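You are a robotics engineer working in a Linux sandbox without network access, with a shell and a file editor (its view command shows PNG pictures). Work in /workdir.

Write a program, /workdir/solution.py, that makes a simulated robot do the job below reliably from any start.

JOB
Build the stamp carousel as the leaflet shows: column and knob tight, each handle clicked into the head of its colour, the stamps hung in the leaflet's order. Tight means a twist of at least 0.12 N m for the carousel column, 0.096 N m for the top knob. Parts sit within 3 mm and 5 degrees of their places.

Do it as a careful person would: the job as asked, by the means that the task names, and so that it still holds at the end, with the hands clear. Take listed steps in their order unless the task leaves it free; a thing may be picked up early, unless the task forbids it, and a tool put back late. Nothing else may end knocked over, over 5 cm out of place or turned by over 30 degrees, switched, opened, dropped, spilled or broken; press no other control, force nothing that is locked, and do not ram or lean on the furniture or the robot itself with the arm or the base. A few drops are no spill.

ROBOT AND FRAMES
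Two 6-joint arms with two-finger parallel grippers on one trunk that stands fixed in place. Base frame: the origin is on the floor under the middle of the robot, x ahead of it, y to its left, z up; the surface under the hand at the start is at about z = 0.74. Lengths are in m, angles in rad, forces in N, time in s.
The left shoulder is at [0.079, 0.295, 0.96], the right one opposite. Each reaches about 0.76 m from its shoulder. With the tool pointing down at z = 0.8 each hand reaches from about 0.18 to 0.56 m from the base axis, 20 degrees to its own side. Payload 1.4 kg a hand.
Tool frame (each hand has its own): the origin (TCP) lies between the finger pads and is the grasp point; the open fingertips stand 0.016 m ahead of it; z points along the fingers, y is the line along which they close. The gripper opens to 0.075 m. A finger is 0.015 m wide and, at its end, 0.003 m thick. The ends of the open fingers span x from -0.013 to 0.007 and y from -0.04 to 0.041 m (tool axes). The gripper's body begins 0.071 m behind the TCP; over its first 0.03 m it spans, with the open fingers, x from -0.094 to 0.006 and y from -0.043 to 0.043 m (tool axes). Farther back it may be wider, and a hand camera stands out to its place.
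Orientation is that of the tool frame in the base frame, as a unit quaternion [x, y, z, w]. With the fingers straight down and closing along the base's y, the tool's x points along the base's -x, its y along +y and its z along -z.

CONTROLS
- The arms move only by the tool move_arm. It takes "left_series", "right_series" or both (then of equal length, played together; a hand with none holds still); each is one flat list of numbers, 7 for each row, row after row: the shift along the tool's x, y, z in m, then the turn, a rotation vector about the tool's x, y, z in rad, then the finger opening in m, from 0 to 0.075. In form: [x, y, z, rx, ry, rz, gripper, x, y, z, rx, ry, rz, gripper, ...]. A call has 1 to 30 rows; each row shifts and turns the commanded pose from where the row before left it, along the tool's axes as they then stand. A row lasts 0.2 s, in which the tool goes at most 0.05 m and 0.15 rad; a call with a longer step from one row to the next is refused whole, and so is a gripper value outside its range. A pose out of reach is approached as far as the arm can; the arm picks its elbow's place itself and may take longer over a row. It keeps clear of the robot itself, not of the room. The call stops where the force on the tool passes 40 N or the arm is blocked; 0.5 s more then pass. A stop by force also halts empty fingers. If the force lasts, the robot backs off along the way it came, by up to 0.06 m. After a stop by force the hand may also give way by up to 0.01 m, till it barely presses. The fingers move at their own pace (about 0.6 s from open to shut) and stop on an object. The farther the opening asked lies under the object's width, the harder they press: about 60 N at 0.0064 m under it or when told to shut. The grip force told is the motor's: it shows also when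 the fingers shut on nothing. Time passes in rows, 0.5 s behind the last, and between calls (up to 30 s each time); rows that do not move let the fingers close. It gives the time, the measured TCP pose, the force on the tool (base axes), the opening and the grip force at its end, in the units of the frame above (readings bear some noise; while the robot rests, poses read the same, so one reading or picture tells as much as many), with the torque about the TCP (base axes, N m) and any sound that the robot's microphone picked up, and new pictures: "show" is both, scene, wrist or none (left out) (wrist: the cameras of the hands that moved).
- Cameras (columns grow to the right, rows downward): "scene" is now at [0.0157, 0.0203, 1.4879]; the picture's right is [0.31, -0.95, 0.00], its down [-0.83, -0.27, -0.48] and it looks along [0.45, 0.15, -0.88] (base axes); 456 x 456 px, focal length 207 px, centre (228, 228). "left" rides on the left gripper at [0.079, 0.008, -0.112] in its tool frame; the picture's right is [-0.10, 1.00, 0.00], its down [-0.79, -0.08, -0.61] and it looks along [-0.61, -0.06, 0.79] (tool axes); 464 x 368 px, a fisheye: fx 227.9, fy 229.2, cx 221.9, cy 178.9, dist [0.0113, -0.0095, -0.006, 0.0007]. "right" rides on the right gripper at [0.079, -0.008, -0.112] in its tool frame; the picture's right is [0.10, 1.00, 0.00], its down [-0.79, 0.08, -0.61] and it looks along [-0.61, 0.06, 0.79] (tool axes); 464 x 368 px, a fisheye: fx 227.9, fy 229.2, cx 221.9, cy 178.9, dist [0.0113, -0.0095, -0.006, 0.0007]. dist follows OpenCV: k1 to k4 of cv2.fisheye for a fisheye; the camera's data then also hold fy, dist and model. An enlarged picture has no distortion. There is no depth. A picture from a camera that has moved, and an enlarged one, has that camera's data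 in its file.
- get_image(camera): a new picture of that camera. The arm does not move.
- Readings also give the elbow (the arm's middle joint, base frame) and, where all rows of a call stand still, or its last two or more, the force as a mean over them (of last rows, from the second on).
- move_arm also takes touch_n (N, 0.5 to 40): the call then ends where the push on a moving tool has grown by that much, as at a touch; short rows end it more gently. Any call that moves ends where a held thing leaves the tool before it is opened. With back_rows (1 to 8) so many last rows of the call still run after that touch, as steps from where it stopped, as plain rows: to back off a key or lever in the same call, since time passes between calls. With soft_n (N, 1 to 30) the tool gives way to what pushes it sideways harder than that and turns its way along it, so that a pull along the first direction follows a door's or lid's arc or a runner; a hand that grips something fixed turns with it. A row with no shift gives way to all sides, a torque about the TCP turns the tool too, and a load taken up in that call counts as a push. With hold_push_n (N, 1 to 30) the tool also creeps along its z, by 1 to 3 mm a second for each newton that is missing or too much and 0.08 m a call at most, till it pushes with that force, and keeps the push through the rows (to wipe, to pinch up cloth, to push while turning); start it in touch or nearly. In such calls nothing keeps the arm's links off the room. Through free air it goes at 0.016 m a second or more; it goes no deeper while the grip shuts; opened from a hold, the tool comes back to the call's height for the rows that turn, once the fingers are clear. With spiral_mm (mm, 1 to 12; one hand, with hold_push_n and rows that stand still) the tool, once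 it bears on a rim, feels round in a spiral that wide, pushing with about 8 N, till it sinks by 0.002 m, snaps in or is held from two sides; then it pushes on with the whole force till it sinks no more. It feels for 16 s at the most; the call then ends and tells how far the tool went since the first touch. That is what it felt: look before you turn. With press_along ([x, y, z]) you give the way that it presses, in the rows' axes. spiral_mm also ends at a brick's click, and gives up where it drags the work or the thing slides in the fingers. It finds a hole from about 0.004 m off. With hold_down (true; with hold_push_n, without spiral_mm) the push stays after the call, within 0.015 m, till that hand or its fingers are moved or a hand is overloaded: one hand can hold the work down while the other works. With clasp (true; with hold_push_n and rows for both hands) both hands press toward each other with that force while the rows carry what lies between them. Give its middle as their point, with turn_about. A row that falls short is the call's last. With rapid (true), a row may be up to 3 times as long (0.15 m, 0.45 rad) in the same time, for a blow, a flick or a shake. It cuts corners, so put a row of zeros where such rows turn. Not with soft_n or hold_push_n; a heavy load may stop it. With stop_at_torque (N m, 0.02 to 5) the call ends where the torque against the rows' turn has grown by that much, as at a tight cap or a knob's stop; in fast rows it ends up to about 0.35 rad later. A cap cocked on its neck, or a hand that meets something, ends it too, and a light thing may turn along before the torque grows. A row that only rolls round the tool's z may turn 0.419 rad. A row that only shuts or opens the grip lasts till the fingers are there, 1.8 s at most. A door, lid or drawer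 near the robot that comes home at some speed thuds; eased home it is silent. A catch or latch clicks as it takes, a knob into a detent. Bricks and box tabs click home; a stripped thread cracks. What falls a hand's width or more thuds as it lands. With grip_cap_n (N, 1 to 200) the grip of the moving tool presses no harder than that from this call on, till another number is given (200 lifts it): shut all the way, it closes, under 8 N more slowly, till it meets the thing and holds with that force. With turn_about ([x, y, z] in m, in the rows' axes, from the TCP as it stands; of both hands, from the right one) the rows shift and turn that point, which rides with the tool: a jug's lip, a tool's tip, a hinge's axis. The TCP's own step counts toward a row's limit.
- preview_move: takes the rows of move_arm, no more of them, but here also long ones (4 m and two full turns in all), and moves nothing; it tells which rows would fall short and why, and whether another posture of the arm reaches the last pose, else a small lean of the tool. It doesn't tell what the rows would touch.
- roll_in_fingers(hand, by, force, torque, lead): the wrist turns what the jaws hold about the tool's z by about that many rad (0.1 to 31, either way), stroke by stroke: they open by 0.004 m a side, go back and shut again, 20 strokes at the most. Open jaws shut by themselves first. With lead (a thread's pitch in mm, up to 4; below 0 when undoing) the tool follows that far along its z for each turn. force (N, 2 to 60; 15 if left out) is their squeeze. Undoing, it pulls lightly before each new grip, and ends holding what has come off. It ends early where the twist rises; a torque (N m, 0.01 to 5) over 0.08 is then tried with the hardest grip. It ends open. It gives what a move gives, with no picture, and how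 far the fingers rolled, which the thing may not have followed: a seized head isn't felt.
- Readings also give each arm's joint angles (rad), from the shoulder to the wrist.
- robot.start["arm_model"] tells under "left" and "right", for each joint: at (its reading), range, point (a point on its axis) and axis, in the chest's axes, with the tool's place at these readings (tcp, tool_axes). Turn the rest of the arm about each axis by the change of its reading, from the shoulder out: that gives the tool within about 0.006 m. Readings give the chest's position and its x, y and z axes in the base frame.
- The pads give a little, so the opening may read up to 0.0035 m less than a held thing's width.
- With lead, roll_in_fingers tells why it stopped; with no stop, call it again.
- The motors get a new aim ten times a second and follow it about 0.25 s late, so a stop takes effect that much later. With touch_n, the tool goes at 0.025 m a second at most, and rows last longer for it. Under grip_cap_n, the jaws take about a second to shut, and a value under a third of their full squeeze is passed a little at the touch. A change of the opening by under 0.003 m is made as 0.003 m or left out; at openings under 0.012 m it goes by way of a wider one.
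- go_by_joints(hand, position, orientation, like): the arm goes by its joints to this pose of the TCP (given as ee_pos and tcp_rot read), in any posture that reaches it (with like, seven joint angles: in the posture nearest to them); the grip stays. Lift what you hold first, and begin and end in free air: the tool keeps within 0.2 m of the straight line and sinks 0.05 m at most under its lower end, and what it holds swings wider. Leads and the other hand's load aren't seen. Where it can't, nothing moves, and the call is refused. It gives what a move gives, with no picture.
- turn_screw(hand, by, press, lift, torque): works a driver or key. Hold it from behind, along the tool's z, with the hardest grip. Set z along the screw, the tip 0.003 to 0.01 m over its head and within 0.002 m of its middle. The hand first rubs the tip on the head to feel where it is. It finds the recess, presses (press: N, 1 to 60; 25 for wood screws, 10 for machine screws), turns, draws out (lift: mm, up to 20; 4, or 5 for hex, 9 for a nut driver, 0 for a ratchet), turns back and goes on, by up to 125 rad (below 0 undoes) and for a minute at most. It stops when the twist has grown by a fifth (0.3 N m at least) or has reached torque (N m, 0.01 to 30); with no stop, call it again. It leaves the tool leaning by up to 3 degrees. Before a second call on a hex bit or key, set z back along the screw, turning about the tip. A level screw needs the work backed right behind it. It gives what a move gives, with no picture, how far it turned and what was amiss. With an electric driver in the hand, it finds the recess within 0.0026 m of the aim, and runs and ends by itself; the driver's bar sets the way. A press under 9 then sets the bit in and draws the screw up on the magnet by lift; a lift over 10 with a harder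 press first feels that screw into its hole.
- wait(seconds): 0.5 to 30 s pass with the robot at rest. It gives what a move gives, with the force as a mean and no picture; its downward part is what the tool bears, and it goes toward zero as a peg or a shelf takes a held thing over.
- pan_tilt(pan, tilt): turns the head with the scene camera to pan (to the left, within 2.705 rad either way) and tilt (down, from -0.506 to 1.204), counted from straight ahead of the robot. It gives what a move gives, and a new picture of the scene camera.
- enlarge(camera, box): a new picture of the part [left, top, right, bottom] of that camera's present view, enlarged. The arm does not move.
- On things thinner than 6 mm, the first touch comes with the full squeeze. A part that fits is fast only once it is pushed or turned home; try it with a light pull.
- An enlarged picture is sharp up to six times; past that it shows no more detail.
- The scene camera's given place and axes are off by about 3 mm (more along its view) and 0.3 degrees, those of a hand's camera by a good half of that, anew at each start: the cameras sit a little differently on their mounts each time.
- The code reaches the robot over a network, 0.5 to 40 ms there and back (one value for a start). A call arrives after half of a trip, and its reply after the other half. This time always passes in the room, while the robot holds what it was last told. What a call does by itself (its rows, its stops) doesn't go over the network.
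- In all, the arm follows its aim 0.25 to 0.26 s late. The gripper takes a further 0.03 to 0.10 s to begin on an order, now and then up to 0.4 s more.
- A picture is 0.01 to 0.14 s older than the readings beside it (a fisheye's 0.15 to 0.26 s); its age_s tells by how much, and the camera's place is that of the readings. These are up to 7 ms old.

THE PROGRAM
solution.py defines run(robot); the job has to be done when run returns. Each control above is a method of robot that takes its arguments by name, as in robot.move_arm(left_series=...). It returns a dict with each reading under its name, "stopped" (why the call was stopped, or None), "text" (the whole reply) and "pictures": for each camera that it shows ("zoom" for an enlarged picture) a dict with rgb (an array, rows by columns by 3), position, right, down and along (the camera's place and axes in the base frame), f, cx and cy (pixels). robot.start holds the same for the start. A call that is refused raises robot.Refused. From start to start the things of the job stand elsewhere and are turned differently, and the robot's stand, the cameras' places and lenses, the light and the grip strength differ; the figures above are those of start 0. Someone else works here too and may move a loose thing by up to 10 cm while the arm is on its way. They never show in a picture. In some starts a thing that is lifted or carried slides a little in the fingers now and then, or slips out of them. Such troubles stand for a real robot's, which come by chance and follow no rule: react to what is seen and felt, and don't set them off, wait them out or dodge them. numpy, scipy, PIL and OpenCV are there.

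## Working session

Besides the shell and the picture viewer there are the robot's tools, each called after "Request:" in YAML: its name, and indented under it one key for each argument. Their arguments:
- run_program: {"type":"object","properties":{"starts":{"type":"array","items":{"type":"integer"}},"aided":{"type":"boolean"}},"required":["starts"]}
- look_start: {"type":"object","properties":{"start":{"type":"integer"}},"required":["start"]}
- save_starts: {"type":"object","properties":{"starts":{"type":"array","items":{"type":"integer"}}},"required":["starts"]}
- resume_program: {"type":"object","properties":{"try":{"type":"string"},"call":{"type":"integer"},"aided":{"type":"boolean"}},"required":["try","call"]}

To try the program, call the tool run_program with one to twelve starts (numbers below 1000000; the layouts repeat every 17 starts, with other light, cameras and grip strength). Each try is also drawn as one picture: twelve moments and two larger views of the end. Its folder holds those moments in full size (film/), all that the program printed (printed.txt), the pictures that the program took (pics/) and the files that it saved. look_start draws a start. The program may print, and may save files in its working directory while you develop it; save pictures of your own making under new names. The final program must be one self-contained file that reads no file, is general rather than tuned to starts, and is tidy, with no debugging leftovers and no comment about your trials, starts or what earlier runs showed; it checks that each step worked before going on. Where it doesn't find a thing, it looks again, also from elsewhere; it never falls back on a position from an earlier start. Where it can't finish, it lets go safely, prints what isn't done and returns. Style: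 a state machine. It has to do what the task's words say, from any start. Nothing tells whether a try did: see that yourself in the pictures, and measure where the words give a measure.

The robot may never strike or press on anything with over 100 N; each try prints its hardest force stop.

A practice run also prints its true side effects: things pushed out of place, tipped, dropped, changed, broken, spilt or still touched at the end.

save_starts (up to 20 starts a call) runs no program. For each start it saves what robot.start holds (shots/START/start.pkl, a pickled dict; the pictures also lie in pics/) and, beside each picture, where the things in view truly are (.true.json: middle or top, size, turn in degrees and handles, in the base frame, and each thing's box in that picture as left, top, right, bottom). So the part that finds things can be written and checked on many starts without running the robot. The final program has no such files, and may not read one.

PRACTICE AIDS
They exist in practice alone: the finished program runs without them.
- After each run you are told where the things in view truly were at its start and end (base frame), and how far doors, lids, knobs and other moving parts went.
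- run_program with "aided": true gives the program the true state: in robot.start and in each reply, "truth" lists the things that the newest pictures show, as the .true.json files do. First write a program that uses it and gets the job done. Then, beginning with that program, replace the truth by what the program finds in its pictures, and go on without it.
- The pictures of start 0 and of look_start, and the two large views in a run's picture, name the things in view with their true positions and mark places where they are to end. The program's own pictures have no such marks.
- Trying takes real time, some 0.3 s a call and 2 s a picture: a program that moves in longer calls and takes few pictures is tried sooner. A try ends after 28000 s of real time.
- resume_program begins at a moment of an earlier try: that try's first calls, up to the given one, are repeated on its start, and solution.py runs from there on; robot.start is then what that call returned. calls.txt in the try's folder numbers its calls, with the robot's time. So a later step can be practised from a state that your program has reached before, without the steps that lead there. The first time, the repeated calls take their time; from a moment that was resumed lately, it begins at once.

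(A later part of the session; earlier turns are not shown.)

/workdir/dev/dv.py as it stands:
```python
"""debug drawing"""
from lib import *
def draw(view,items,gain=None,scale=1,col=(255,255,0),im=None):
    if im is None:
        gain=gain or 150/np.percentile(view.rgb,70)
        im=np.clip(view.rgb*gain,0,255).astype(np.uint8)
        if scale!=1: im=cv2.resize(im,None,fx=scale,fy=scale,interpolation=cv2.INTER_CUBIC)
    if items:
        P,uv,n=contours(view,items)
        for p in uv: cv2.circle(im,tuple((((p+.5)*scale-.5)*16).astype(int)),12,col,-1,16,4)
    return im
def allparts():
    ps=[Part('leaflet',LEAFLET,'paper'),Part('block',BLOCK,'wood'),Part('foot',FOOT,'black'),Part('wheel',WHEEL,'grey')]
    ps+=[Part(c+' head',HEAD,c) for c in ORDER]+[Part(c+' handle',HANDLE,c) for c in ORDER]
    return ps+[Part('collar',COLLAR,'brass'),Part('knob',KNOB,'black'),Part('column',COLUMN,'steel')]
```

```bash
cd /workdir/dev; grep ' l ' ../runs/058_start70/moves.txt | awk '$1>=1040 && $1<=1200' | cut -c1-200; grep -n -B12 -A6 'held off' ../runs/058_start70/log.txt | cut -c1-200
```

```text
1091 l 2030.5 rows 18 a [-0.13, 1.0, 1.31, 1.1, -0.52, 1.07] short [ 9.6 -2.6  1.7  4.8  3.2  1.7] pull [ 10.    0.9 -11.1  16.1   9.6   8. ] 
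1093 l 2033.5 rows 4 a [-0.15, 1.02, 1.36, 1.01, -0.53, 1.1] short [ 1.9 -4.3  9.7  3.8  2.3  5. ] pull [ 4.  -0.9 -3.4 15.4  9.  10.9] 
1094 l 2034.8 rows 1 a [-0.15, 1.02, 1.36, 1.03, -0.52, 1.1] short [ 0.9  0.2 -1.2  0.6 -1.   0.3] pull [  3.2   3.2 -13.2  12.5   6.    7. ] 
1095 l 2037.1 rows 5 a [-0.17, 1.04, 1.39, 0.95, -0.53, 1.14] short [ 2.9 -2.1  9.9  2.1 -1.9 -1.6] pull [ 4.8  1.  -2.7 14.   5.2  5.4] 
1096 l 2038.5 rows 1 a [-0.17, 1.04, 1.39, 0.95, -0.52, 1.13] short [ 0.5  0.3 -0.4  5.4 -2.9  2.6] pull [  2.9   3.3 -12.5  17.    4.3   9.1] 
1098 l 2041.7 rows 5 a [-0.18, 0.99, 1.39, 0.99, -0.52, 1.13] short [ 0.5 -0.6  0.4  6.8  0.9 -0.5] pull [  2.9   2.5 -11.7  18.3   7.7   6.3] 
1100 l 2049.7 rows 31 a [-0.95, 0.7, 1.75, -0.19, 0.06, 0.04] short [  7.1   0.1  -7.2  14.9 -12.    5.1] pull [  8.4   3.3 -19.5  24.5  -2.7  11.4] 
1103 l 2052.3 rows 1 a [-0.95, 0.71, 1.75, -0.19, 0.06, 0.04] short [  8.    1.8 -10.7  13.6 -10.8   2.4] pull [  9.3   4.8 -23.   23.6  -2.1   9.1] [-0. -0. -0.]
1104 l 2054.2 rows 5 a [-0.96, 0.71, 1.75, -0.21, 0.06, 0.04] short [ 7.8 -0.3 -0.  14.8  0.   1.2] pull [  9.1   2.8 -13.1  24.8   6.9   8. ] 
1105 l 2056.1 rows 5 a [-0.95, 0.71, 1.75, -0.21, 0.06, 0.04] short [ 9.9  0.4  0.1 15.5 -3.9  0.5] pull [ 10.9   3.5 -12.9  25.4   3.5   7.4] 
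1106 l 2058.1 rows 5 a [-0.95, 0.71, 1.74, -0.21, 0.07, 0.04] short [11.4 -0.2  0.7 15.6 -5.2 -0.7] pull [ 12.1   2.9 -12.4  25.5   2.4   6.4] 
1107 l 2060.0 rows 5 a [-0.95, 0.7, 1.75, -0.2, 0.08, 0.04] short [10.6  0.5 -1.7 17.8 -7.3 -0.3] pull [ 11.5   3.6 -14.6  27.5   0.7   6.7] 
1108 l 2061.9 rows 5 a [-0.95, 0.71, 1.75, -0.2, 0.08, 0.04] short [ 9.7 -0.4  0.7 14.3 -2.5  0.7] pull [ 10.7   2.8 -12.4  24.3   4.8   7.6] 
1109 l 2063.8 rows 5 a [-0.96, 0.7, 1.75, -0.2, 0.08, 0.04] short [12.2  0.7 -0.8 -0.7 -5.8 -1. ] pull [ 12.9   3.8 -13.8  10.3   2.    6. ] 
1110 l 2065.5 rows 3 a [-0.96, 0.72, 1.75, -0.2, 0.09, 0.04] short [ 3.7  1.7 -0.1  3.4 -9.5 -0.1] pull [  5.7   4.7 -13.1  14.1  -1.    6.8] 
1111 l 2067.1 rows 2 a [-0.96, 0.72, 1.75, -0.21, 0.09, 0.05] short [  8.2   9.   -6.2   7.1 -25.9  10.7] pull [  9.4  18.4 -14.3  30.6 -15.6  16.6] [-0. -0. -1.]
1112 l 2068.8 rows 3 a [-0.96, 0.71, 1.74, -0.19, 0.08, 0.06] short [  8.4  -1.5  -9.2  15.9 -15.1   0.6] pull [  9.6   1.7 -21.7  25.7  -5.5   7.5] [-0. -0. -0.]
1113 l 2070.7 rows 5 a [-0.96, 0.71, 1.74, -0.19, 0.09, 0.06] short [ 9.4  0.1  0.5 -0.6 -4.1  0.4] pull [ 10.5   3.2 -12.6  10.3   3.4   7.3] 
1114 l 2072.6 rows 5 a [-0.96, 0.71, 1.74, -0.19, 0.1, 0.06] short [12.5 -0.   0.8 -1.1 -8.6 -0.8] pull [ 13.    3.1 -12.3   9.9  -0.3   6.2] 
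1115 l 2074.5 rows 5 a [-0.96, 0.71, 1.74, -0.19, 0.1, 0.06] short [ 7.1 -0.3 -0.4  0.9 -0.9  1.2] pull [  8.6   2.8 -13.4  11.7   6.4   8.1] 
1116 l 2076.5 rows 5 a [-0.96, 0.71, 1.74, -0.19, 0.1, 0.06] short [10.4  0.4 -0.4 -0.2 -4.8 -1.1] pull [ 11.3   3.5 -13.4  10.7   2.9   5.9] 
1117 l 2078.4 rows 5 a [-0.96, 0.71, 1.74, -0.19, 0.1, 0.06] short [10.1  0.1  0.3 -0.7 -1.5  1. ] pull [ 11.1   3.2 -12.7  10.3   5.8   7.8] 
1118 l 2080.1 rows 3 a [-0.96, 0.72, 1.74, -0.19, 0.1, 0.06] short [ 2.7 -2.4  0.6  1.7 -1.8 -1.7] pull [  4.8   0.8 -12.4  12.5   5.6   5.4] 
1119 l 2081.6 rows 2 a [-0.96, 0.74, 1.74, -0.2, 0.09, 0.07] short [  8.3  -7.7  -2.5   2.5 -14.9   3.9] pull [  9.6   2.3 -10.9  26.2  -6.   10.4] [-0. -0. -1.]
1120 l 2083.0 rows 1 a [-0.96, 0.74, 1.75, -0.21, 0.09, 0.07] short [  6.8   3.6  -4.   -1.6 -14.1   5.8] pull [  8.3  13.2 -12.3  22.4  -5.4  12.1] [-0. -0. -1.]
1121 l 2084.1 rows 1 a [-0.96, 0.74, 1.75, -0.21, 0.1, 0.07] short [ 4.5  0.5  1.6 -2.3 -3.9 -0.9] pull [  6.4   3.6 -11.5   8.8   3.7   6.1] 
1123 l 2087.7 rows 8 a [-0.98, 0.56, 1.91, -0.21, 0.12, 0.07] short [  6.7   1.2  -6.2   7.6 -10.    4.1] pull [  8.2   4.7 -18.7  18.   -1.4  10.6] 
1124 l 2093.5 rows 23 a [0.57, -0.11, 1.77, 1.33, -0.02, -0.02] short [-21.2   7.7 -22.1  18.2  16.3  16.2] pull [-12.7  12.9 -33.6  27.4  21.   21.4] 
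1134 l 2103.4 rows 24 a [-0.94, 1.02, 0.8, 0.98, 0.02, 0.06] short [  8.9  19.  -33.1  21.   -4.3  -3.2] pull [  9.5  21.  -44.5  31.6   3.2   4.4] 
1136 l 2106.6 rows 5 a [-0.94, 1.08, 0.79, 0.93, 0.03, 0.06] short [  6.8  25.5 -51.7  33.3  -9.5  -4.1] pull [  8.   27.7 -62.1  43.1  -1.    3.4] 
1137 l 2107.9 rows 1 a [-0.94, 1.08, 0.78, 0.93, 0.02, 0.06] short [  5.2  25.2 -46.1  29.8  -9.1  -3.7] pull [  6.7  27.8 -57.3  40.3  -0.7   3.8] 
1138 l 2109.2 rows 1 a [-0.94, 1.08, 0.77, 0.94, 0.02, 0.06] short [  4.8  19.8 -26.9  21.2  -8.3   3.6] pull [  7.7  24.2 -40.9  34.   -0.9   9.8] 
1139 l 2110.5 rows 1 a [-0.94, 1.08, 0.81, 0.92, 0.05, 0.06] short [  2.9   5.  -40.4  19.5 -13.9   2.2] pull [  7.3  11.3 -55.   33.6  -6.4   9. ] 
1140 l 2111.9 rows 1 a [-0.94, 1.08, 0.79, 0.93, 0.03, 0.06] short [  5.1  20.4 -47.9  28.9 -13.   -2.7] pull [  9.2  27.2 -61.9  42.3  -7.5   5.2] 
1141 l 2113.3 rows 1 a [-0.94, 1.09, 0.76, 0.95, 0.02, 0.06] short [  3.9   8.3 -21.3  10.7  -3.4   2.8] pull [  9.5  16.3 -38.1  26.7  -0.5   9.8] 
1142 l 2114.6 rows 1 a [-0.94, 1.09, 0.81, 0.93, 0.04, 0.07] short [  1.1   1.5 -52.7  22.1 -11.3  -3.1] pull [  8.    9.7 -67.4  37.1  -7.3   4.9] 
1143 l 2115.9 rows 1 a [-0.94, 1.09, 0.79, 0.93, 0.02, 0.06] short [  3.6   2.4 -31.7  20.8  -8.3  -4.4] pull [ 10.2  10.5 -47.8  36.1  -6.6   3. ] 
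1144 l 2117.9 rows 4 a [-0.94, 1.15, 0.71, 0.94, 0.02, 0.06] short [  5.2   8.7 -20.8  11.4  -7.4   0.8] pull [  6.7  11.7 -33.7  23.3   0.6   7.8] 
1145 l 2119.3 rows 1 a [-0.94, 1.15, 0.76, 0.91, 0.02, 0.06] short [  5.   -0.3 -51.6  24.4  -7.5   0.5] pull [  6.5   3.  -62.4  35.1   0.6   7.6] 
1146 l 2120.6 rows 1 a [-0.94, 1.15, 0.75, 0.91, 0.02, 0.06] short [  4.9   2.3 -36.4  23.8  -8.7  -0.3] pull [  7.8   5.6 -49.8  34.7  -1.2   6.8] 
1147 l 2121.9 rows 1 a [-0.94, 1.15, 0.76, 0.91, 0.05, 0.06] short [  2.7   3.8 -49.1  24.  -14.9  -0.6] pull [  7.1   7.  -63.1  36.2  -7.2   6.5] 
1148 l 2123.2 rows 1 a [-0.94, 1.15, 0.75, 0.91, 0.02, 0.06] short [  3.9   1.1 -26.4  18.3  -9.6   0.5] pull [  8.2   4.4 -42.8  32.6  -4.6   7.4] 
1149 l 2124.6 rows 1 a [-0.94, 1.15, 0.75, 0.91, 0.04, 0.07] short [  0.6  15.1 -56.1  34.1  -7.3  -1.9] pull [  6.4  17.9 -70.5  47.5  -3.5   5.3] 
1150 l 2125.9 rows 1 a [-0.94, 1.15, 0.75, 0.92, 0.04, 0.07] short [  0.9  13.2 -51.   29.9  -5.4  -0.2] pull [  6.6  17.6 -65.8  44.1  -3.4   6.4] 
1151 l 2127.2 rows 1 a [-0.94, 1.15, 0.75, 0.91, 0.02, 0.06] short [  5.   10.9 -56.8  31.3  -6.9  -4.9] pull [ 10.1  17.  -71.2  45.   -5.4   2.3] 
1153 l 2131.1 rows 9 a [-0.94, 1.01, 0.81, 0.97, 0.02, 0.06] short [  6.   20.8 -35.9  28.4  -4.9  -1.3] pull [  7.4  23.7 -47.8  39.1   2.7   5.9] 
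1154 l 2136.8 rows 23 a [0.56, -0.1, 1.76, 1.33, -0.02, -0.01] short [-14.1   4.4 -13.5  18.1  15.8  11.2] pull [ -7.2  11.  -26.7  28.2  20.8  17.2] 
1187 l 2176.5 rows 25 a [-0.85, 0.87, 1.12, 0.75, -0.33, -0.65] short [  6.2  12.3 -27.7  17.8 -12.5  -0.6] pull [  7.1  15.9 -40.5  29.5  -4.    6.8] 
1189 l 2179.4 rows 4 a [-0.87, 0.93, 1.09, 0.71, -0.33, -0.64] short [  3.3  11.2 -22.6  10.4  -6.2  -1.5] pull [  4.7  15.2 -36.1  22.9   1.4   6. ] 
1190 l 2180.7 rows 1 a [-0.87, 0.93, 1.11, 0.69, -0.31, -0.62] short [  2.2  -0.9 -13.5  13.5 -11.6  -0.8] pull [  3.8   3.8 -28.   26.1  -3.4   6.6] 
1191 l 2182.0 rows 1 a [-0.87, 0.93, 1.09, 0.7, -0.32, -0.63] short [  4.5   9.4 -21.9  20.2 -16.9  -5.5] pull [  5.8  13.9 -35.9  33.  -10.    2.2] 
1192 l 2184.2 rows 5 a [-0.88, 0.99, 1.06, 0.68, -0.32, -0.62] short [  3.9  14.  -25.7  16.2 -12.   -0.9] pull [  5.3  18.2 -39.4  28.6  -3.8   6.5] 
1193 l 2185.5 rows 1 a [-0.88, 0.99, 1.05, 0.68, -0.32, -0.62] short [ -0.1  10.3 -16.8  12.1  -2.7  -2.2] pull [  2.   14.6 -31.   24.9   4.5   5.3] 
1197 l 2191.0 rows 1 a [-0.87, 0.96, 1.02, 0.74, -0.32, -0.62] short [-0.6  0.2 -1.5 -0.5 -0.3 -0.7] pull [  1.7   4.8 -16.8  13.1   6.7   6.6] 
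1199 l 2194.8 rows 8 a [-0.85, 0.85, 1.07, 0.83, -0.32, -0.64] short [ 2.7 -4.4  3.3 -9.8 -3.3 -3.2] pull [  4.3   0.6 -12.4   4.4   4.    4.4] 
1200 l 2200.8 rows 24 a [0.55, -0.09, 1.72, 1.36, 0.0, 0.0] short [ 1.8 -6.1 28.7 -8.6 -3.  -3.3] pull [ 3.5  1.8 11.6  6.   4.1  4.3] 
534-  [1119] lower 19.7 (1.0,) -> [-2.1  0.9 15.2] [ -5.8 -13.7] from [-1.9 -1.5 21.8] [-16.4 -17.3]
535-  [1120] lower 14.7 (1.0,) -> [-1.1  0.9 15. ] [-9.6 -9.7] from [-2.  -1.1 15.2] [ -5.8 -13.7]
536-== [1123] LOOK ['blue stamp']  robot 2088 s, real 2840 s
537-  [1133] sight foot 0.85 [-0.   0.   0.   0.1]
538-  [1133] wheel tilt 39 stamps [ 1.9 -0.8  0. ] [ 1.1 -0.2  0. ] [ 1.4 -1.4  0.1] [ 1.5 -0.1  0. ]
539-== [1133] PRESS ['blue stamp']  robot 2094 s, real 2851 s
540-  [1133] take blue handle left grip 0 lean 20 merit -1.53 at [ 399.2 -153.2  806.7]
541-  [1135] locate(0) 0.97 [ 1.1  0.6 -0.2 -0.7  0.7  3.3]
542-  [1135] sight blue handle 0.85 [-0.2 -0.1  0.  -0. ]
543-  [1143] settle(7) [-2.3  2.1 -7.   7.2 -2.9  2.7]
544-  [1151] settle(7) [-4.8  3.6 -9.5 14.5  4.5  1.9]
545-  [1151] took: opening 36.4 (width 26.0)
546:!! [1151] Setback: the hand is held off the blue handle
547-== [1151] RECOVER ['blue stamp']  robot 2127 s, real 2876 s
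548-== [1153] LOOK ['blue stamp']  robot 2131 s, real 2879 s
549-  [1163] sight foot 0.83 [-0.  0.  0. -0.]
550-  [1163] wheel tilt 39 stamps [ 1.8 -0.8  0. ] [ 1.1 -0.2  0. ] [ 1.4 -1.4  0.1] [ 1.5 -0.2  0. ]
551-== [1163] PRESS ['blue stamp']  robot 2138 s, real 2889 s
552-  [1163] take blue handle right grip 0 lean 10 merit -0.10 at [ 399.  -153.3  806.7]
```

```bash
cd /workdir/dev; cat src/50_job.py src/40_eyes.py
```

```text
# ---------------------------------------------------------------- the job

State = Enum('State', 'LOOK CALIBRATE CHOOSE CLEAR_SITE SLIDE_FOOT MOUNT TIGHTEN JOIN PRESS HANG RECOVER END')

# For the parts of the stand, in the leaflet's order: what each goes onto, the heights on that at which it is clear,
# meets it and is home, and the leans with which it may be held.
MOUNTS = {'column': ('foot', 0.042, 0.0343, 0.022, [0]), 'wheel': ('column', 0.149, 0.13, 0.095, range(-30, 41, 10)),
          'collar': ('column', 0.149, 0.13, 0.119, range(-20, 41, 10)), 'knob': ('column', 0.15, 0.142, 0.13, [0])}

# For the threaded parts: the height at which the thread takes, its pitch and its turns, and the squeeze at which
# the fingers slip a good way over the torque asked for.
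THREADS = {'column': (0.027, 0.00125, 4, 50), 'knob': (0.1383, 0.001, 6, 16)}
PROOF_TORQUE = 0.18

# How high over the table the hand must be able to turn, to screw the knob on.
KNOB_GRIP = 0.188

JOIN_LEANS, HANG_LEANS = np.radians([50, 52.5, 55, 57.5, 60]), np.radians(range(-40, 51, 10))
PRESS_LEANS, PRESS_FORCES, FIRM_PUSH = np.radians(range(-30, 41, 10)), (8, 14, 19, 24, 28, 32), 24


class Job(Hands):
    """The state machine. Each state does one step, checks it and gives the next state; a setback leads to RECOVER."""

    MOST_STEPS, MOST_SETBACKS = 400, 7

    def __init__(self, robot):
        super().__init__(robot)
        self.state, self.left, self.part, self.colour = State.LOOK, self.arms[0], None, None
        self.site, self.tight, self.first_slot = None, set(), None
        self.moves, self.reseats, self.setbacks = Counter(), Counter(), Counter()

    def run(self):
        for _ in range(self.MOST_STEPS):
            if self.state is not State.END:
                self.state = self.step()
        self.let_go()
        print('Not done: ' + ', '.join(self.undone()) if self.undone() else 'The stamp carousel is built.')

    def step(self):
        try:
            return getattr(self, 'on_' + self.state.name.lower())()
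        except Exception as trouble:
            print('Setback:', trouble)
            self.setbacks[self.undone()[0] if self.undone() else None] += 1
            return State.RECOVER if max(self.setbacks.values()) < self.MOST_SETBACKS + 4 else State.END

    def undone(self):
        """The names of the parts that are not in their places yet, in the leaflet's order."""
        names = [*MOUNTS, *(colour + ' stamp' for colour in ORDER)]
        return [name for name in names if name not in self.room.parts or not self.room[name].built
                or name in THREADS and name not in self.tight or self.ill_seated(self.room[name])]

    def ill_seated(self, part):
        if part.shape is not STAMP or self.reseats[part] > 1:
            return False
        return apart(STAMP, part.T, hanging(self.room['wheel'], self.first_slot + ORDER.index(part.colour))) > 0.0023

    def let_go(self):
        """Leave the hands empty and clear of the work, as far as that can be."""
        with suppress(Setback, self.robot.Refused):
            if self.held:
                T = self.arm.T @ self.hold
                room = self.room.gap(shifted(T, -np.arange(0, 0.3, 0.003)[:, None] * UP), skin_balls(self.held.shape), [self.held])
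                self.arm.follow(self.arm.line(shifted(self.arm.T, -0.003 * np.argmax(room < 0.001) * UP), partly=True))
                self.release()
            self.use(None)

    # choosing places

    def site_costs(self, P):
        """How much trouble it is to build at each point."""
        room, foot = self.room, self.room['foot'].place
        out = flat(P - SHOULDER['left'])
        cost = 4 * norm(flat(P - foot)) + 8 * np.maximum(0.26 - P[:, 1], 0) + 40 * np.maximum(np.abs(norm(out) - 0.335) - 0.035, 0)
        for part in room.loose():
            if part.shape is not WHEEL:
                way = np.min([norm(flat(P + t * (foot - P) - end)) for t in np.linspace(0, 1, 9) for end in carry(part.T, part.shape.ends)], 0)
                near = np.minimum(norm(flat(P - part.place)), norm(flat(P + 0.06 * unit(out) - part.place)))
                cost += np.maximum(way < 0.08, (part.shape is not COLUMN) * np.clip((0.16 - near) / 0.04, 0, 1))
        heavy = [room['wheel'].item, room['block'].item]
        on_way = np.min([room.space(flat(P + t * (foot - P)), heavy, [0.002]) for t in np.linspace(0, 1, 9)], 0)
        over = pose(tool_axes(np.arctan2(out[:, 1], out[:, 0])), P + (TABLE + KNOB_GRIP) * UP)
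        spare = np.nan_to_num(self.left.room_to_move(self.left.joints_for(over, -1.0)).min(1), nan=-1.0)
        lacks = [min(0.066, room.space(flat(foot), heavy, [0.002]) - 0.001) - on_way,
                 0.13 - room.space(P, [room['leaflet'].item, *room.fences]),
                 min(0.06, room.inland(foot)) - room.inland(P), 0.1 * (0.12 - spare)]
        return cost + sum((lack > 0) * (5 + 300 * lack) for lack in lacks)

    def ghost(self):
        return CAROUSEL, pose(p=self.site + TABLE * UP)

    def allowed(self, P, clear=0.14):
        """Whether parts may be put at these points: off the foot's way, and neither under nor behind the carousel."""
        if self.site is None:
            return np.ones(len(P), bool)
        return ((beside(P, self.room['foot'].place, self.site) > 0.1) & (norm(P - self.site) > clear)
                & ((beside(P, self.site, 1.25 * self.site) > 0.1) | (clear < 0.14)))

    def in_the_way(self):
        """The loose parts that lie on the foot's way, or that could hardly be taken once the carousel stands."""
        room, found = self.room, []
        sliding = norm(flat(room['foot'].place - self.site)) > 0.012
        for part in room.loose():
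            distance = norm(flat(part.place - self.site))
            if part.shape is WHEEL or distance > 0.3 and not sliding:
                continue
            if sliding and beside(carry(part.T, part.shape.skin), room['foot'].place, self.site).min() < 0.067:
                found.append(part)
            elif part.shape is not COLUMN and distance < 0.25 and self.moves[part] < 2:
                with room.fenced(self.ghost()):
                    grasps = room.grasps(self.arms, part, part.T, LEANS[::2])
                if distance < 0.11 or not grasps or grasps[0][0] < -1.6:
                    found.append(part)
        return found

    def plan_shift(self, part, picks, places, least=-np.inf):
        """The best pair of a rated grasp and a rated place for a part, after its merit."""
        best = least, None, None
        for value, T in places if picks else ():
            if value + (picks[0][0] - 0.4) / 2 > best[0]:
                merit, grasp = self.room.match(picks, part, T, 2 * (best[0] - value))
                if grasp:
                    best = value + merit / 2, grasp, T
        return best

    def shift(self, part, grasp, T):
        self.moves[part] += 1
        self.pick(part, grasp)
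        self.put(T)

    def improve(self, part, worth, least):
        """Move a part to, or toward, a place where its worth is more than least; tells whether it did."""
        room, tilt = self.room, part.shape.tilts[0]
        picks = room.grasps(self.arms, part, part.T)
        places = room.places(part, tilt, worth, lambda P: self.allowed(P, 0.1 if part.shape is COLUMN else 0.14))
        best = self.plan_shift(part, picks, places, least)
        if best[0] < -4.5 and places and places[0][0] > best[0] + 2:
            puts = best_first([entry for _, T in places[:3] for entry in room.grasps(self.arms, part, T)])
            for tilt in {0.0, part.shape.tilts[-1]} & set(part.shape.tilts):
                rest = part.shape.resting(tilt, 0)
                usable = best_first(sorted(puts, key=lambda entry: -entry[0] - entry[1].ease(rest))[:12])
                stops = room.places(part, tilt, lambda: room.match(usable, part, part.T)[0] / 2 + places[0][0] - 1, self.allowed)
                best = max(best, self.plan_shift(part, picks, stops, best[0]), key=lambda entry: entry[0])
        if best[1]:
            self.shift(part, *best[1:])
        return bool(best[1])

    def ready(self, part, puts):
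        """The best of these rated grasps with which to take a part; None if it was moved to a better place instead."""
        if not puts:
            raise Setback('no way to put the %s in its place' % part.name)
        merit, grasp = self.room.match(puts, part, part.T)
        least = merit + 0.3 + self.moves[part] / 2
        if least < puts[0][0] - 1.0 and self.improve(part, lambda: self.room.match(puts[:8], part, part.T)[0], least):
            return None
        if grasp is None:
            raise Setback('no way to take the %s' % part.name)
        return grasp

    def hangs(self, colour):
        """The slot for a stamp, and the rated grasps with which it can be hung there."""
        wheel, stamp = self.room['wheel'], self.room.parts.get(colour + ' stamp') or Part(colour, STAMP, colour)
        if self.first_slot is None:
            out = flat(wheel.place - SHOULDER['left']) @ wheel.T[:3, :3]
            self.first_slot = round(np.arctan2(out[1], out[0]) * 3 / np.pi)
        slot = self.first_slot + ORDER.index(colour)
        return slot, self.room.grasps(self.arms, stamp, hanging(wheel, slot), HANG_LEANS, way_off(wheel, slot))

    def fits(self, head, handle):
        """The rated grasps with which a handle can be stood in its head."""
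        return self.room.grasps(self.arms, handle, head.T @ pose(p=PEG_HOME * UP), JOIN_LEANS)

    def presses(self, handle, T):
        """The rated grasps with which a handle that stands at T can be pressed down."""
        return self.room.grasps(self.arms, handle, T, PRESS_LEANS, push=FIRM_PUSH)

    # the states

    def on_look(self):
        self.survey()
        if self.room.ground is None:
            if sum(part.T is None for part in self.room.parts.values()) > 4:
                raise Setback('too little of the kit is to be seen')
            self.room.stake_out()
        if not all(arm.cal.sightings for arm in self.arms):
            return State.CALIBRATE
        if self.room.missing():
            self.scout()
        return State.CHOOSE

    def on_calibrate(self):
        for arm in self.arms[::-1]:
            if not arm.cal.sightings:
                self.calibrate(arm)
            if not arm.cal.sightings:
                raise Setback('the %s hand cannot tell where it is' % arm.side)
        return State.LOOK

    def on_choose(self):
        room, undone = self.room, self.undone()
        if not undone or self.setbacks[undone[0]] >= self.MOST_SETBACKS:
            return State.END
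        name, self.colour = undone[0], undone[0].split()[0]
        needed = [part for part in room.missing() if part.name.startswith(self.colour) or part.shape in (FOOT, WHEEL, BLOCK, LEAFLET)]
        if not self.setbacks[name]:
            room.shunned = []
        if needed:
            needed[0].misses = []
            raise Setback('the %s is nowhere to be seen' % needed[0].name)
        if name == 'column' and not room[name].built:
            if self.site is None:
                P = np.vstack([flat(room['foot'].place), room.grid()])
                self.site = P[np.argmin(self.site_costs(P) + 0.3 * (np.arange(len(P)) > 0))]
            if self.in_the_way():
                return State.CLEAR_SITE
            if norm(flat(room['foot'].place - self.site)) > 0.012:
                return State.SLIDE_FOOT
        if name in room.parts:
            self.part = room[name]
            return State.HANG if name not in MOUNTS else State.TIGHTEN if self.part.built else State.MOUNT
        head, handle = room.halves(self.colour)
        return State.PRESS if apart(HANDLE, handle.T, head.T @ pose(p=PEG_HOME * UP)) < 0.009 else State.JOIN

    def on_clear_site(self):
        room, best = self.room, (-np.inf, None)
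        for part in sorted(self.in_the_way(), key=lambda part: (part.shape is COLUMN, self.moves[part])):
            picks = room.grasps(self.arms, part, part.T)
            leans = JOIN_LEANS[::2] if part.shape is HANDLE else [0.0]
            later = [(0.0, Grasp(arm, part.shape, 0, lean)) for arm in self.arms[:1 + (part.shape in (HEAD, HANDLE))] for lean in leans]
            plain = [(-1.0, Grasp(arm, part.shape, 0, lean + (part.shape is HANDLE) * np.pi / 2)) for arm in self.arms for lean in (0, 0.5, -0.5)]
            with room.fenced(self.ghost()):
                places = room.places(part, part.shape.tilts[0], lambda: room.match(later + plain, part, part.T)[0], self.allowed)
            best = max(best, (*self.plan_shift(part, picks, places), part), key=lambda entry: entry[0])
            if best[0] > -2.5:
                break
        if best[1]:
            self.shift(best[3], *best[1:3])
        elif not self.improve(part, lambda: room.match(later, part, part.T)[0], -np.inf):
            raise Setback('no way to clear a place for the carousel')
        return State.LOOK

    def on_slide_foot(self):
        room, foot = self.room, self.room['foot']
        stops = [shifted(foot.T, t * flat(self.site - foot.place)) for t in (0, 0.5, 1)]
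        grasps = [Grasp(self.left, FOOT, 0, lean) for lean in np.radians(range(-20, 56, 5))]
        merits = np.array([np.min([room.rate(grasp, foot, T) for T in stops], 0) for grasp in grasps])
        if merits.max() == -np.inf:
            raise Setback('no way to slide the foot')
        k, heading = np.unravel_index(merits.argmax(), merits.shape)
        self.drag(foot, grasps[k], heading, self.site)
        return State.LOOK

    def on_mount(self):
        room, part = self.room, self.part
        base, clear, mouth, seat, leans = MOUNTS[part.name]
        base = room[base]
        grasp = self.ready(part, room.grasps([self.left], part, base.T @ pose(p=seat * UP), np.radians(leans), (clear - seat) * UP))
        if grasp is None:
            return State.LOOK
        self.pick(part, grasp)
        self.enter(base, clear, mouth, seat)
        part.built = True
        if part.name in THREADS:
            self.engage(base, *THREADS[part.name][:2])
            return State.TIGHTEN
        home = any(self.lower(base, seat - 0.001, force) < 0.0035 for force in (1, 3, 5, 8))
        if self.lower(base, seat - 0.006) < 0.0025:
            part.built, self.aloft = False, True
            raise Setback('the %s meets no seat' % part.name)
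        self.release(seated(self.arm.T @ self.hold, base.T, seat))
        if self.sight(part, [self.look()]) < 0.5 and not home:
            raise Setback('the %s is not home' % part.name)
        return State.LOOK

    def on_tighten(self):
        part, (base, _, _, seat, _) = self.part, MOUNTS[self.part.name]
        base = self.room[base]
        if self.held is not part:
            part.T = seated(part.T, base.T, seat)
            self.take(part, Grasp(self.left, part.shape, 0, 0.0))
        self.screw(base, seat, *THREADS[part.name][1:], PROOF_TORQUE)
        self.tight.add(part.name)
        self.release(seated(self.arm.T @ self.hold, base.T, seat))
        return State.LOOK

    def on_join(self):
        room = self.room
        head, handle = room.halves(self.colour)
        hangs, stamp = self.hangs(self.colour)[1][:6], Part('', STAMP, self.colour)
        picks = {(grasp.arm, grasp.grip, grasp.lean): merit for merit, grasp in room.grasps(self.arms, handle, handle.T, JOIN_LEANS)}

        def worth():
            joins = [merit + max(picks.get((grasp.arm, grasp.grip, grasp.lean), -2.2), -2.2)
                     for merit, grasp in self.fits(head, handle)]
            merit = max(joins, default=-np.inf) + max(room.match(hangs, stamp, head.T)[0] - hangs[0][0], -2.6)
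            presses = self.presses(handle, shifted(head.T, PEG_HOME * UP + 0.01 * unit(head.place)))
            return merit + min(max((press for press, grasp in presses if grasp.grip < 2), default=-np.inf) + 1.5, 0)

        if not hangs:
            raise Setback('no way to hang the %s stamp' % self.colour)
        least = worth() + 0.5 + self.moves[head] / 2 if slant(head.T) < 0.2 and head.T[2, 3] < TABLE + 0.003 else -np.inf
        if least < -3.5 and self.improve(head, worth, least):
            return State.LOOK
        grasp = self.ready(handle, self.fits(head, handle))
        if grasp is None:
            return State.LOOK
        self.pick(handle, grasp)
        for arm in self.arms:
            arm.clicked = False
        self.enter(head, PEG_CLEAR, PEG_MEETS, PEG_HOME)
        self.lower(head, PEG_HOME + 0.001, 1.0)
        self.release(head.T @ pose(p=(PEG_HOME + 0.0015) * UP))
        return State.LOOK

    def on_press(self):
        room = self.room
        head, handle = room.halves(self.colour)
        puts = self.hangs(self.colour)[1]
        steep = [(merit, grasp) for merit, grasp in puts if grasp.grip == 0 and abs(grasp.lean) < 0.4]
        onward = room.match(steep, Part('', STAMP, self.colour), head.T, puts[0][0] - 0.9)[1] if steep else None
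        grasps = self.presses(handle, handle.T)
        if not (onward or grasps):
            self.moves[head] -= 4
            if self.improve(handle, lambda: 0.0, -np.inf):
                return State.LOOK
            raise Setback('no way to press the %s home' % handle.name)
        self.take(handle, Grasp(onward.arm, HANDLE, 0, onward.lean, FIRM_PUSH) if onward else grasps[0][1])
        with suppress(Setback):
            for force in PRESS_FORCES:
                if not any(arm.clicked for arm in self.arms):
                    self.lower(head, PEG_HOME, force)
        if not any(arm.clicked for arm in self.arms) and self.setbacks[self.colour + ' stamp'] < 3:
            raise Setback('the %s did not click' % handle.name)
        self.part = self.held = room.join(self.colour)
        self.hold = self.hold @ pose(p=-PEG_HOME * UP)
        if onward:
            self.grasp = onward
            return State.HANG
        self.release(head.T)
        return State.LOOK

    def on_hang(self):
        stamp, wheel = self.part, self.room['wheel']
        slot, puts = self.hangs(self.colour)
        if stamp.built and puts:
            self.reseats[stamp] += 1
            self.take(stamp, puts[0][1])
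        else:
            grasp = self.grasp if self.held is stamp else self.ready(stamp, puts)
            if grasp is None:
                return State.LOOK
            self.pick(stamp, grasp)
            self.hang(wheel, slot)
        self.seat(wheel, slot)
        return State.LOOK

    def on_recover(self):
        if self.arm:
            self.room.shunned += [] if self.has_lost() else [self.arm.T]
            self.get_clear(self.allowed)
        if not self.room['column'].built:
            self.site = None
        return State.LOOK


def run(robot):
    Job(robot).run()
# ---------------------------------------------------------------- keeping track of the table

LEVEL = [0.004, 0.004, 1e-4, 1e-3, 1e-3, 0.08]
SQUARE = np.array([(1, 1, 0), (1, -1, 0), (-1, 1, 0), (-1, -1, 0)])

# The least merit at which a part counts as found in a plan view.
SURE = {COLUMN: 0.28, KNOB: 0.55}


class Eyes:
    """Brings the room up to date from pictures. One arm is at work at a time, and holds one part at the most."""

    def __init__(self, robot):
        self.robot, self.room = robot, Room()
        self.arms = [Arm(robot, side) for side in ('left', 'right')]
        self.arm = self.held = self.grasp = self.hold = None

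    def others(self, skip=()):
        if self.held:
            self.held.T = self.arm.T @ self.hold
        return self.room.items(skip)

    def enlarged(self, view, P):
        """An enlarged picture that shows these points."""
        by_hand, uv = view.dist is not None, view.project(P) + 0.5
        half = np.clip(np.ptp(uv, axis=0).max(), view.size[0] / 5.5, view.size.min()) / 2
        middle = np.clip((uv.min(0) + uv.max(0)) / 2, half, view.size - half)
        box = [float(v) for v in (*(middle - half), *(middle + half))]
        zoom = View(self.robot.enlarge(camera=self.arm.side if by_hand else 'scene', box=box)['pictures']['zoom'])
        zoom.T = view.T @ inv(view.told) @ zoom.told
        if by_hand:
            zoom.mask_hand(self.arm.T, self.arm.opening)
        return zoom

    def plan_view(self, view):
        tiles = [(x, y, 0.75) + 0.15 * SQUARE for x in (0.33, 0.62) for y in (-0.28, -0.02, 0.24, 0.5)]
        if self.room['leaflet'].T is None:
            tiles.append((0.7, 0.15, 0.85) + 0.3 * SQUARE)
        return Plan([view] + [self.enlarged(view, tile) for tile in tiles if view.shows(view.project(tile.mean(0)))])

    def follow_wheel(self, plan):
        """Refine the pose of the wheel, which has play on the column and tips toward the stamps that it bears."""
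        wheel, stamps = self.room['wheel'], self.room.hung()
        if stamps:
            M, support, _ = fit([plan], [part.item for part in (wheel, *stamps)], carry(wheel.T, WHEEL.middle),
                                np.repeat([1e-4, 0.05], 3), self.room.items([wheel, *stamps]), (6, 4, 2, 2))
            for part in (wheel, *stamps) if support > 0.5 and slant(M @ wheel.T) < 0.08 else ():
                part.T = M @ part.T

    def follow_carousel(self, plan):
        """Refine the pose of what is built, and strike off stamps that no longer hang on it."""
        room, foot, stamps = self.room, self.room['foot'], self.room.hung()
        self.follow_wheel(plan)
        if self.sight(foot, [plan]) < 0.5 and self.sight(foot, [plan], 0.11) < 0.5:
            return
        turns = [turned(np.eye(4), UP * k * np.pi / 3, foot.place) for k in range(6)]
        M = max(turns, key=lambda M: sum(plan.shows_bulb(stamp, M @ stamp.T) for stamp in stamps))
        for part in room.group(foot):
            part.T = M @ part.T
        self.follow_wheel(plan)
        for stamp in stamps:
            if plan.shows_bulb(stamp, stamp.T):
                stamp.T = fit([plan], [stamp.item], stamp.place, LEVEL, room.items([stamp]), (6, 4, 2, 2))[0] @ stamp.T
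            else:
                stamp.T, stamp.built = None, False

    def confirm(self, plan):
        """The parts that the plan view doesn't show where they were thought to be."""
        room, unseen = self.room, []
        begun = len(room.group(room['foot'])) > 1
        if begun:
            self.follow_carousel(plan)
        for part in room.parts.values():
            if part.T is None:
                unseen.append(part)
            elif not (part.shape is LEAFLET or part.built and begun):
                others = room.items([part])
                merit, T = plan.judge(*part.item, others, plan.paint_of(part))
                if merit * part.trust(T) < SURE.get(part.shape, 0.5) or plan.stacked(part.shape, T, others)[2, 3] > T[2, 3]:
                    unseen.append(part)
                elif apart(part.shape, T, part.T) > 0.0015 or part.shape is WHEEL:
                    part.T = T
        return unseen

    def paired(self, plan, part):
        """Whether a head or a handle is found with the handle standing in the head, where each hides much of the other."""
        if part.shape not in (HEAD, HANDLE):
            return False
        head, handle = self.room.halves(part.colour)
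        merit, T = plan.find(Part('', STAMP, part.colour), self.room.items([head, handle]))
        if merit < 0.57 or slant(T) > 0.1:
            return False
        head.T, handle.T = T, T @ pose(p=(PEG_HOME + 0.001) * UP)
        return True

    def seek(self, plan, parts):
        """Find these parts in a plan view; one that isn't found keeps its pose only if that is out of sight."""
        room, parts = self.room, [part for part in parts if not self.paired(plan, part)]
        for item in room.items(parts) + room.fences:
            plan.claim(*item)
        while parts:
            others, part = room.items(parts), parts.pop(0)
            holes = [room['block'].T @ pose(p=(x, y, 0.006)) for x, y, _, _ in BLOCK.marks
                     if part.shape is HANDLE and room['block'].T is not None]
            merit, T = plan.find(part, others, holes)
            if merit > SURE.get(part.shape, 0.45):
                part.T = T
                plan.claim(*part.item)
            elif part.T is not None and (plan.hidden(part, others) < 0.15 or part.trust(part.T) < 1):
                part.T = None

    def look(self, reach=0):
        """Take a picture with the hand, and correct the arm by the things that it shows."""
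        arm, unfit = self.arm, [self.room['leaflet'], self.room['column'], self.held]
        view = View(arm.picture(), arm.camera)
        view.mask_hand(arm.T, arm.opening)
        anchors, others = self.others(unfit), [part.item for part in unfit if part and part.T is not None]
        support, info, T = locate(view, anchors, others, reach)
        if support < 0.65 and not reach:
            wide = locate(view, anchors, others, 12)
            support, info, T = wide if wide[0] > support + 0.15 else (support, info, T)
        if support > 0.5:
            arm.cal.learn(arm.q, arm.aim - arm.q, T, info)
            arm.cal.base = T @ inv(arm.camera) @ arm.cal.base
        view.T = arm.camera
        return view

    def sight(self, part, views, reach=0.015):
        """Refine the pose of a part that is at rest, and tell how well the pictures bear it out."""
        group = self.room.group(part)
        plain = [member for member in group if member.shape is not COLUMN and member is not self.held] or group
        others, lead = self.others(plain), max(plain, key=lambda member: member.shape.radius)
        if lead.shape is COLUMN:
            starts = [(0.006, np.linspace(-0.06, 0.06, 13), others, 0.0005)]
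        else:
            starts = [None, (reach, np.linspace(-0.5, 0.5, 15), others, max(0.0012, reach / 40))]
        best = 0.3, np.eye(4)
        for start in starts:
            M = search(views, *lead.item, *start)[1] @ inv(lead.T) if start else np.eye(4)
            fine, support, _ = fit(views, [(member.shape, M @ member.T) for member in plain], carry(M, lead.place), LEVEL,
                                   others, (2, 2) if lead.shape is COLUMN else (6, 4, 2, 2))
            if support > best[0] + 0.1:
                best = support, fine @ M
            if support > 0.72:
                break
        for member in group:
            member.T = best[1] @ member.T
        return best[0]

    def check_hold(self, views):
        """Refine the pose of the held part in the hand. Its depth is kept unless it has clearly slid."""
        part, tool = self.held, self.arm.T
        others, about = self.others([part]), carry(part.T, self.grasp.height * UP)

        def refit(T, depth, tilt):
            M, support, _ = fit(views, [(part.shape, T)], about, [0.003, 0.002, depth, 0.003, tilt, 0.003], others,
                                (10, 8, 5, 3, 2, 2), tool[:3, :3])
            return support, M @ T

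        support, T = refit(part.T, 0.002, 0.05)
        if support < 0.7:
            slides = np.array([x * tool[:3, 0] + z * tool[:3, 2] for x in np.linspace(-0.012, 0.012, 25) for z in np.linspace(-0.012, 0.018, 21)])
            tilts = [turned(part.T, tilt * tool[:3, 1], about) for tilt in np.linspace(-0.5, 0.5, 21)]
            matches = np.array([sum(view.match(part.shape, tilted, slides, others) for view in views) for tilted in tilts])
            k, j = np.unravel_index(matches.argmax(), matches.shape)
            wide = refit(shifted(tilts[k], slides[j]), 0.002, 0.05)
            doubt = 25 * norm(carry(wide[1] @ inv(part.T), about) - about) * (support > 0.4)
            support, T = wide if wide[0] > support + 0.13 + doubt else (support, T)
        M = T @ inv(part.T)
        if abs((carry(M, about) - about) @ tool[:3, 2]) < 0.0018 and norm(rotvec(M[:3, :3])) * part.shape.length < 0.0012:
            kept = refit(part.T, 0.00005, 0.003)
            support, T = kept if kept[0] > support - 0.1 else (support, T)
        if support < 0.35:
            raise Setback('the %s is not in the fingers as it was' % part.name)
        part.T, self.hold = T, inv(tool) @ T
        return support
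```

```bash
cd /workdir/runs/058_start70; ls; awk '$1+0>=1097 && $1+0<=1104' calls.txt | cut -c1-260; awk '$1+0>=1192 && $1+0<=1199' calls.txt | cut -c1-260; awk -F'[][]' '$2+0>=1185 && $2+0<=1201' log.txt | cut -c1-200; cat /workdir/dev/dbg.py
```

```text
calls.txt
ck
film
film.png
log.txt
moves.txt
pics
pics.txt
printed.txt
solution.py
v
1097 2039.6 s move_arm
1098 2041.7 s move_arm
1099 2048.4 s move_arm
1100 2049.7 s move_arm
1101 2050.4 s move_arm
1102 2050.6 s enlarge
1103 2052.3 s move_arm
1104 2054.2 s move_arm
1192 2184.2 s move_arm
1193 2185.5 s move_arm
1194 2186.6 s move_arm
1195 2189.2 s move_arm
1196 2189.9 s go_by_joints
1197 2191.0 s move_arm
1198 2192.1 s move_arm
1199 2194.8 s move_arm
  [1186] sight foot 0.85 [ 0.   0.   0.  -0.2]
  [1186] wheel tilt 39 stamps [ 1.8 -0.9  0. ] [ 1.1 -0.2  0. ] [ 1.4 -1.4  0.1] [ 1.5 -0.   0. ]
== [1186] HANG ['blue stamp']  robot 2168 s, real 2920 s
  [1186] take blue stamp left grip 0 lean 30 merit -0.34 at [ 399.2 -153.2  805.2]
  [1188] locate(0) 0.96 [ 1.8  0.4 -0.8  1.3 -0.8  3.1]
  [1188] sight blue stamp 0.89 [-0.3  0.1  0.   0. ]
  [1191] settle(2) [  0.    0.5  -1.    3.9 -14.    7.2]
  [1193] settle(1) [ -0.1   0.6   1.    3.4 -11.9   7.2]
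  [1194] took: opening 25.2 (width 26.0)
  [1195] STOPPED: stopped in row 8 (left hand): the held thing left the tool; the commanded pose is now the measured one
!! [1196] Setback: the left arm stopped: stopped in row 8 (left hand): the held thing left the tool; the commanded pose is now the measured one
== [1196] RECOVER ['blue stamp']  robot 2190 s, real 2938 s
== [1199] LOOK ['blue stamp']  robot 2195 s, real 2942 s
"""experiment harness: call counting, checkpoints at every state, tracing, overlays"""
from lib import *
import lib,pickle,time,os,io,sys,hashlib,traceback,json,re
from dv import draw
np.set_printoptions(precision=1,suppress=True,linewidth=190)
SH={n:getattr(lib,n) for n in dir(lib) if n.isupper() and isinstance(getattr(lib,n),(Round,Slab))}
T0=time.time()
LOGF=[None]
def log(*a):
    if LOGF[0] is None: LOGF[0]=open('log.txt','w')
    print(*a,file=LOGF[0],flush=True)
SEEN=set()
class Rob:
    def __init__(s,r,n=0): s.r,s.n,s.start,s.Refused=r,n,r.start,r.Refused;s.truth=r.start.get('truth');s.clock=r.start.get('clock',0);s.last=r.start
    def __getattr__(s,k):
        def f(**kw):
            s.n+=1;rep=getattr(s.r,k)(**kw);s.clock=rep.get('clock',s.clock);s.last=rep
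            if rep.get('truth'): s.truth=rep['truth']
            if rep.get('pictures') and os.path.isdir('pics'):
                new=set(os.listdir('pics'))-SEEN;SEEN.update(new);open('pics.txt','a').write('%d %s\n'%(s.n,' '.join(sorted(x for x in new if x.endswith('png')))))
            if rep.get('heard'): log('  [%d] heard: %s'%(s.n,rep['heard']))
            if 'out of reach' in rep.get('text',''): log('  [%d] STOPPED REACH: %s'%(s.n,rep['text'][:300]))
            if rep.get('stopped'): log('  [%d] STOPPED: %s'%(s.n,rep['stopped']))
            return rep
        return f
def key(rep): return hashlib.md5(repr([rep.get(k) for k in ('clock','left_ee_pos','right_ee_pos','left_wrist_force','right_wrist_force')]).encode()).hexdigest()[:12]
class Pk(pickle.Pickler):
    def persistent_id(s,o):
        if isinstance(o,Rob): return 'robot'
        if isinstance(o,(Round,Slab)):
            for n,v in SH.items():
                if v is o: return n
def save(H):
    os.makedirs('ck',exist_ok=True)
    keep=[A.reply for A in H.arms]
    for A in H.arms: A.reply={**{k:v for k,v in A.reply.items() if k!='truth'},'pictures':{}}
    p='ck/%d.pkl'%H.robot.n
    if not os.path.exists(p):
        with open(p,'wb') as f: Pk(f).dump((H.robot.n,H))
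    for A,r in zip(H.arms,keep): A.reply=r
def ck(run,n,robot=None):
    R=Rob(robot,n) if robot else None
    class U(pickle.Unpickler):
        def persistent_load(s,k): return R if k=='robot' else SH[k]
    J=U(open('/workdir/runs/%s/ck/%d.pkl'%(run,n),'rb')).load()[1];J.room.__dict__.setdefault('shunned',[]);return J
def snap(H,view,tag,items=None):
    if not SNAP[0]: return
    c=time.process_time()
    im=draw(view,H.others() if items is None else items,scale=1.5 if view.size[0]<600 else 1)
    cv2.putText(im,'%d %s'%(H.robot.n,tag),(5,22),0,.7,(0,255,0),2)
    k=0
    while os.path.exists('v/%04d_%d.jpg'%(H.robot.n,k)): k+=1
    os.makedirs('v',exist_ok=True);cv2.imwrite('v/%04d_%d.jpg'%(H.robot.n,k),im[...,::-1],[1,88])
def mm(v): return np.asarray(v)*1000
def diff(A,B,about=(0,0,0)): return np.r_[carry(A,about)-carry(B,about),rotvec(A[:3,:3]@B[:3,:3].T)]*1000
SNAP=[1];VERB=[1]
def wrap(C,name):
    def deco(f):
        f0=getattr(C,name)
        setattr(C,name,lambda *a,**k:f(f0,*a,**k))
    return deco
def trace():
    @wrap(Eyes,'sight')
    def _(f,self,part,views,*a,**k):
        T=part.T;r=f(self,part,views,*a,**k);log('  [%d] sight %s %.2f'%(self.robot.n,part.name,r),diff(part.T,T,part.shape.bulb)[[0,1,2,5]])
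        if not isinstance(views[-1],Plan): snap(self,views[-1],'sight %s %.2f'%(part.name,r))
        return r
    @wrap(Eyes,'check_hold')
    def _(f,self,views,*a,**k):
        h=self.hold
        try: r=f(self,views,*a,**k)
        except Setback: snap(self,views[-1],'hold FAIL');raise
        log('  [%d] hold %.2f'%(self.robot.n,r),diff(self.hold,h,self.grasp.height*UP));snap(self,views[-1],'hold %.2f'%r)
        return r
    @wrap(lib,'locate')
    def _(f,view,*a):
        r=f(view,*a);log('  [%d] locate(%d) %.2f'%(CUR[0].robot.n,a[-1],r[0]),diff(r[2],view.T,(0,0,.15)));return r
    @wrap(Eyes,'seek')
    def _(f,self,plan,parts):
        parts=list(parts);old={p:p.T for p in parts};f(self,plan,parts)
        if len(parts)<19:
            for p in parts: log('  [%d] sought %s:'%(self.robot.n,p.name),None if p.T is None else (mm(p.place),'tilt %.0f'%np.degrees(slant(p.T)),None if old[p] is None else 'moved %.1f'%mm(apart(p.shape,p.T,old[p]))))
        snap(self,plan,'plan')
    @wrap(Eyes,'confirm')
    def _(f,self,plan):
        old={p:p.T for p in self.room.parts.values()};r=f(self,plan)
        for p,T in old.items():
            if T is not None and p.T is not None and not p.built and apart(p.shape,p.T,T)>.001: log('  [%d] confirm moved %s'%(self.robot.n,p.name),diff(p.T,T,p.shape.bulb)[[0,1,2,5]])
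        return r
    @wrap(Eyes,'follow_carousel')
    def _(f,self,plan):
        f(self,plan);w=self.room['wheel']
        if self.room.hung(): log('  [%d] wheel tilt %.0f stamps'%(self.robot.n,mm(slant(w.T))),*[mm(carry(inv(hanging(w,self.first_slot+ORDER.index(p.colour))),p.T[:3,3])) for p in self.room.hung()])
    @wrap(Hands,'lower')
    def _(f,self,base,height,*a,**k):
        Q=self.arm.T@self.hold;r=f(self,base,height,*a,**k);P=self.arm.T@self.hold
        v=unit(flat(Q[:3,3]-self.arm.camera[:3,3]));d=Q[:3,3]-base.T[:3,3]
        log('  [%d] lower %.1f %s ->'%(self.robot.n,height*1e3,a),mm(P[:3,3]-base.T[:3,3]),mm(P[:2,2]),'from',mm([d@v,np.cross(v,d)[2],d[2]]),mm(Q[:2,2]));return r
    @wrap(Hands,'twist')
    def _(f,self,base,to,*a,**k):
        r=f(self,base,to,*a,**k);P=self.arm.T@self.hold
        log('  [%d] twist %.2f -> %.2f Nm'%(self.robot.n,to,r),mm(P[:3,3]-base.T[:3,3]),'open %.1f'%mm(self.arm.opening));return r
    @wrap(Hands,'take')
    def _(f,self,part,g,h=None):
        log('  [%d] take %s %s grip %d lean %.0f merit %.2f at'%(self.robot.n,part.name,g.arm.side,g.grip,np.degrees(g.lean),self.room.rate(g,part,part.T).max()),mm(part.place))
        try: f(self,part,g,h)
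        finally: log('  [%d] took: opening %.1f (width %.1f)'%(self.robot.n,mm(g.arm.opening),mm(g.width)))
    @wrap(Hands,'put')
    def _(f,self,goal,*a,**k):
        log('  [%d] put %s at'%(self.robot.n,self.held.name),mm(carry(goal,self.held.shape.bulb)));f(self,goal,*a,**k)
    @wrap(Arm,'settle')
    def _(f,self,T,about,*a,**k):
        n=self.robot.n;r=f(self,T,about,*a,**k);log('  [%d] settle(%d)'%(self.robot.n,self.robot.n-n),diff(self.T,T,about));return r
    @wrap(Arm,'follow')
    def _(f,self,path,*a,**k):
        r=f(self,path,*a,**k)
        open('moves.txt','a').write('%d %s %.1f rows %d a %s short %s pull %s %s\n'%(self.robot.n,self.side[0],self.robot.clock,len(path),np.round(self.a,2).tolist(),mm(r[0]),mm(self.aim-self.q),k.get('force','')));return r
    @wrap(Job,'step')
    def _(f,self):
        CUR[0]=self
        if self.state is not State.CHOOSE:
            log('== [%d] %s %s  robot %.0f s, real %.0f s'%(self.robot.n,self.state.name,self.undone()[:1],self.robot.clock,time.time()-T0))
        save(self)
        if self.state is State.CHOOSE and self.robot.truth: open('truth.jsonl','a').write(json.dumps([self.robot.n,self.robot.truth],default=lambda o:o.tolist())+'\n')
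        if STOP[0] and STOP[0](self): raise Stop()
        return f(self)
    def pr(*a):
        log('!! [%d]'%CUR[0].robot.n,*a);print('[%d]'%CUR[0].robot.n,*a)
        e=sys.exc_info()[1]
        if e is not None and not isinstance(e,Setback): log(traceback.format_exc());print(traceback.format_exc()[-500:])
    lib.print=pr
class Stop(Exception): pass
CUR=[None];STOP=[None]
def drive(robot,stop=None,prepare=None,at=None):
    trace();STOP[0]=stop
    J=ck(*at,robot) if at else Job(Rob(robot))
    log('started',time.strftime('%H:%M:%S'))
    CUR[0]=J
    if prepare: prepare(J)
    try: J.run()
    except Stop: print('stopped at',J.robot.n,J.state.name)
    except Exception: log(traceback.format_exc());print(traceback.format_exc()[-600:])
    print('calls %d robot %.0f s real %.0f s'%(J.robot.n,J.robot.clock,time.time()-T0));log('END real %.0f'%(time.time()-T0))
    return J
def pic(f):
    from PIL import Image
    j=json.load(open(f[:-4]+'.json'));j['rgb']=np.array(Image.open(f).convert('RGB'));return j
```

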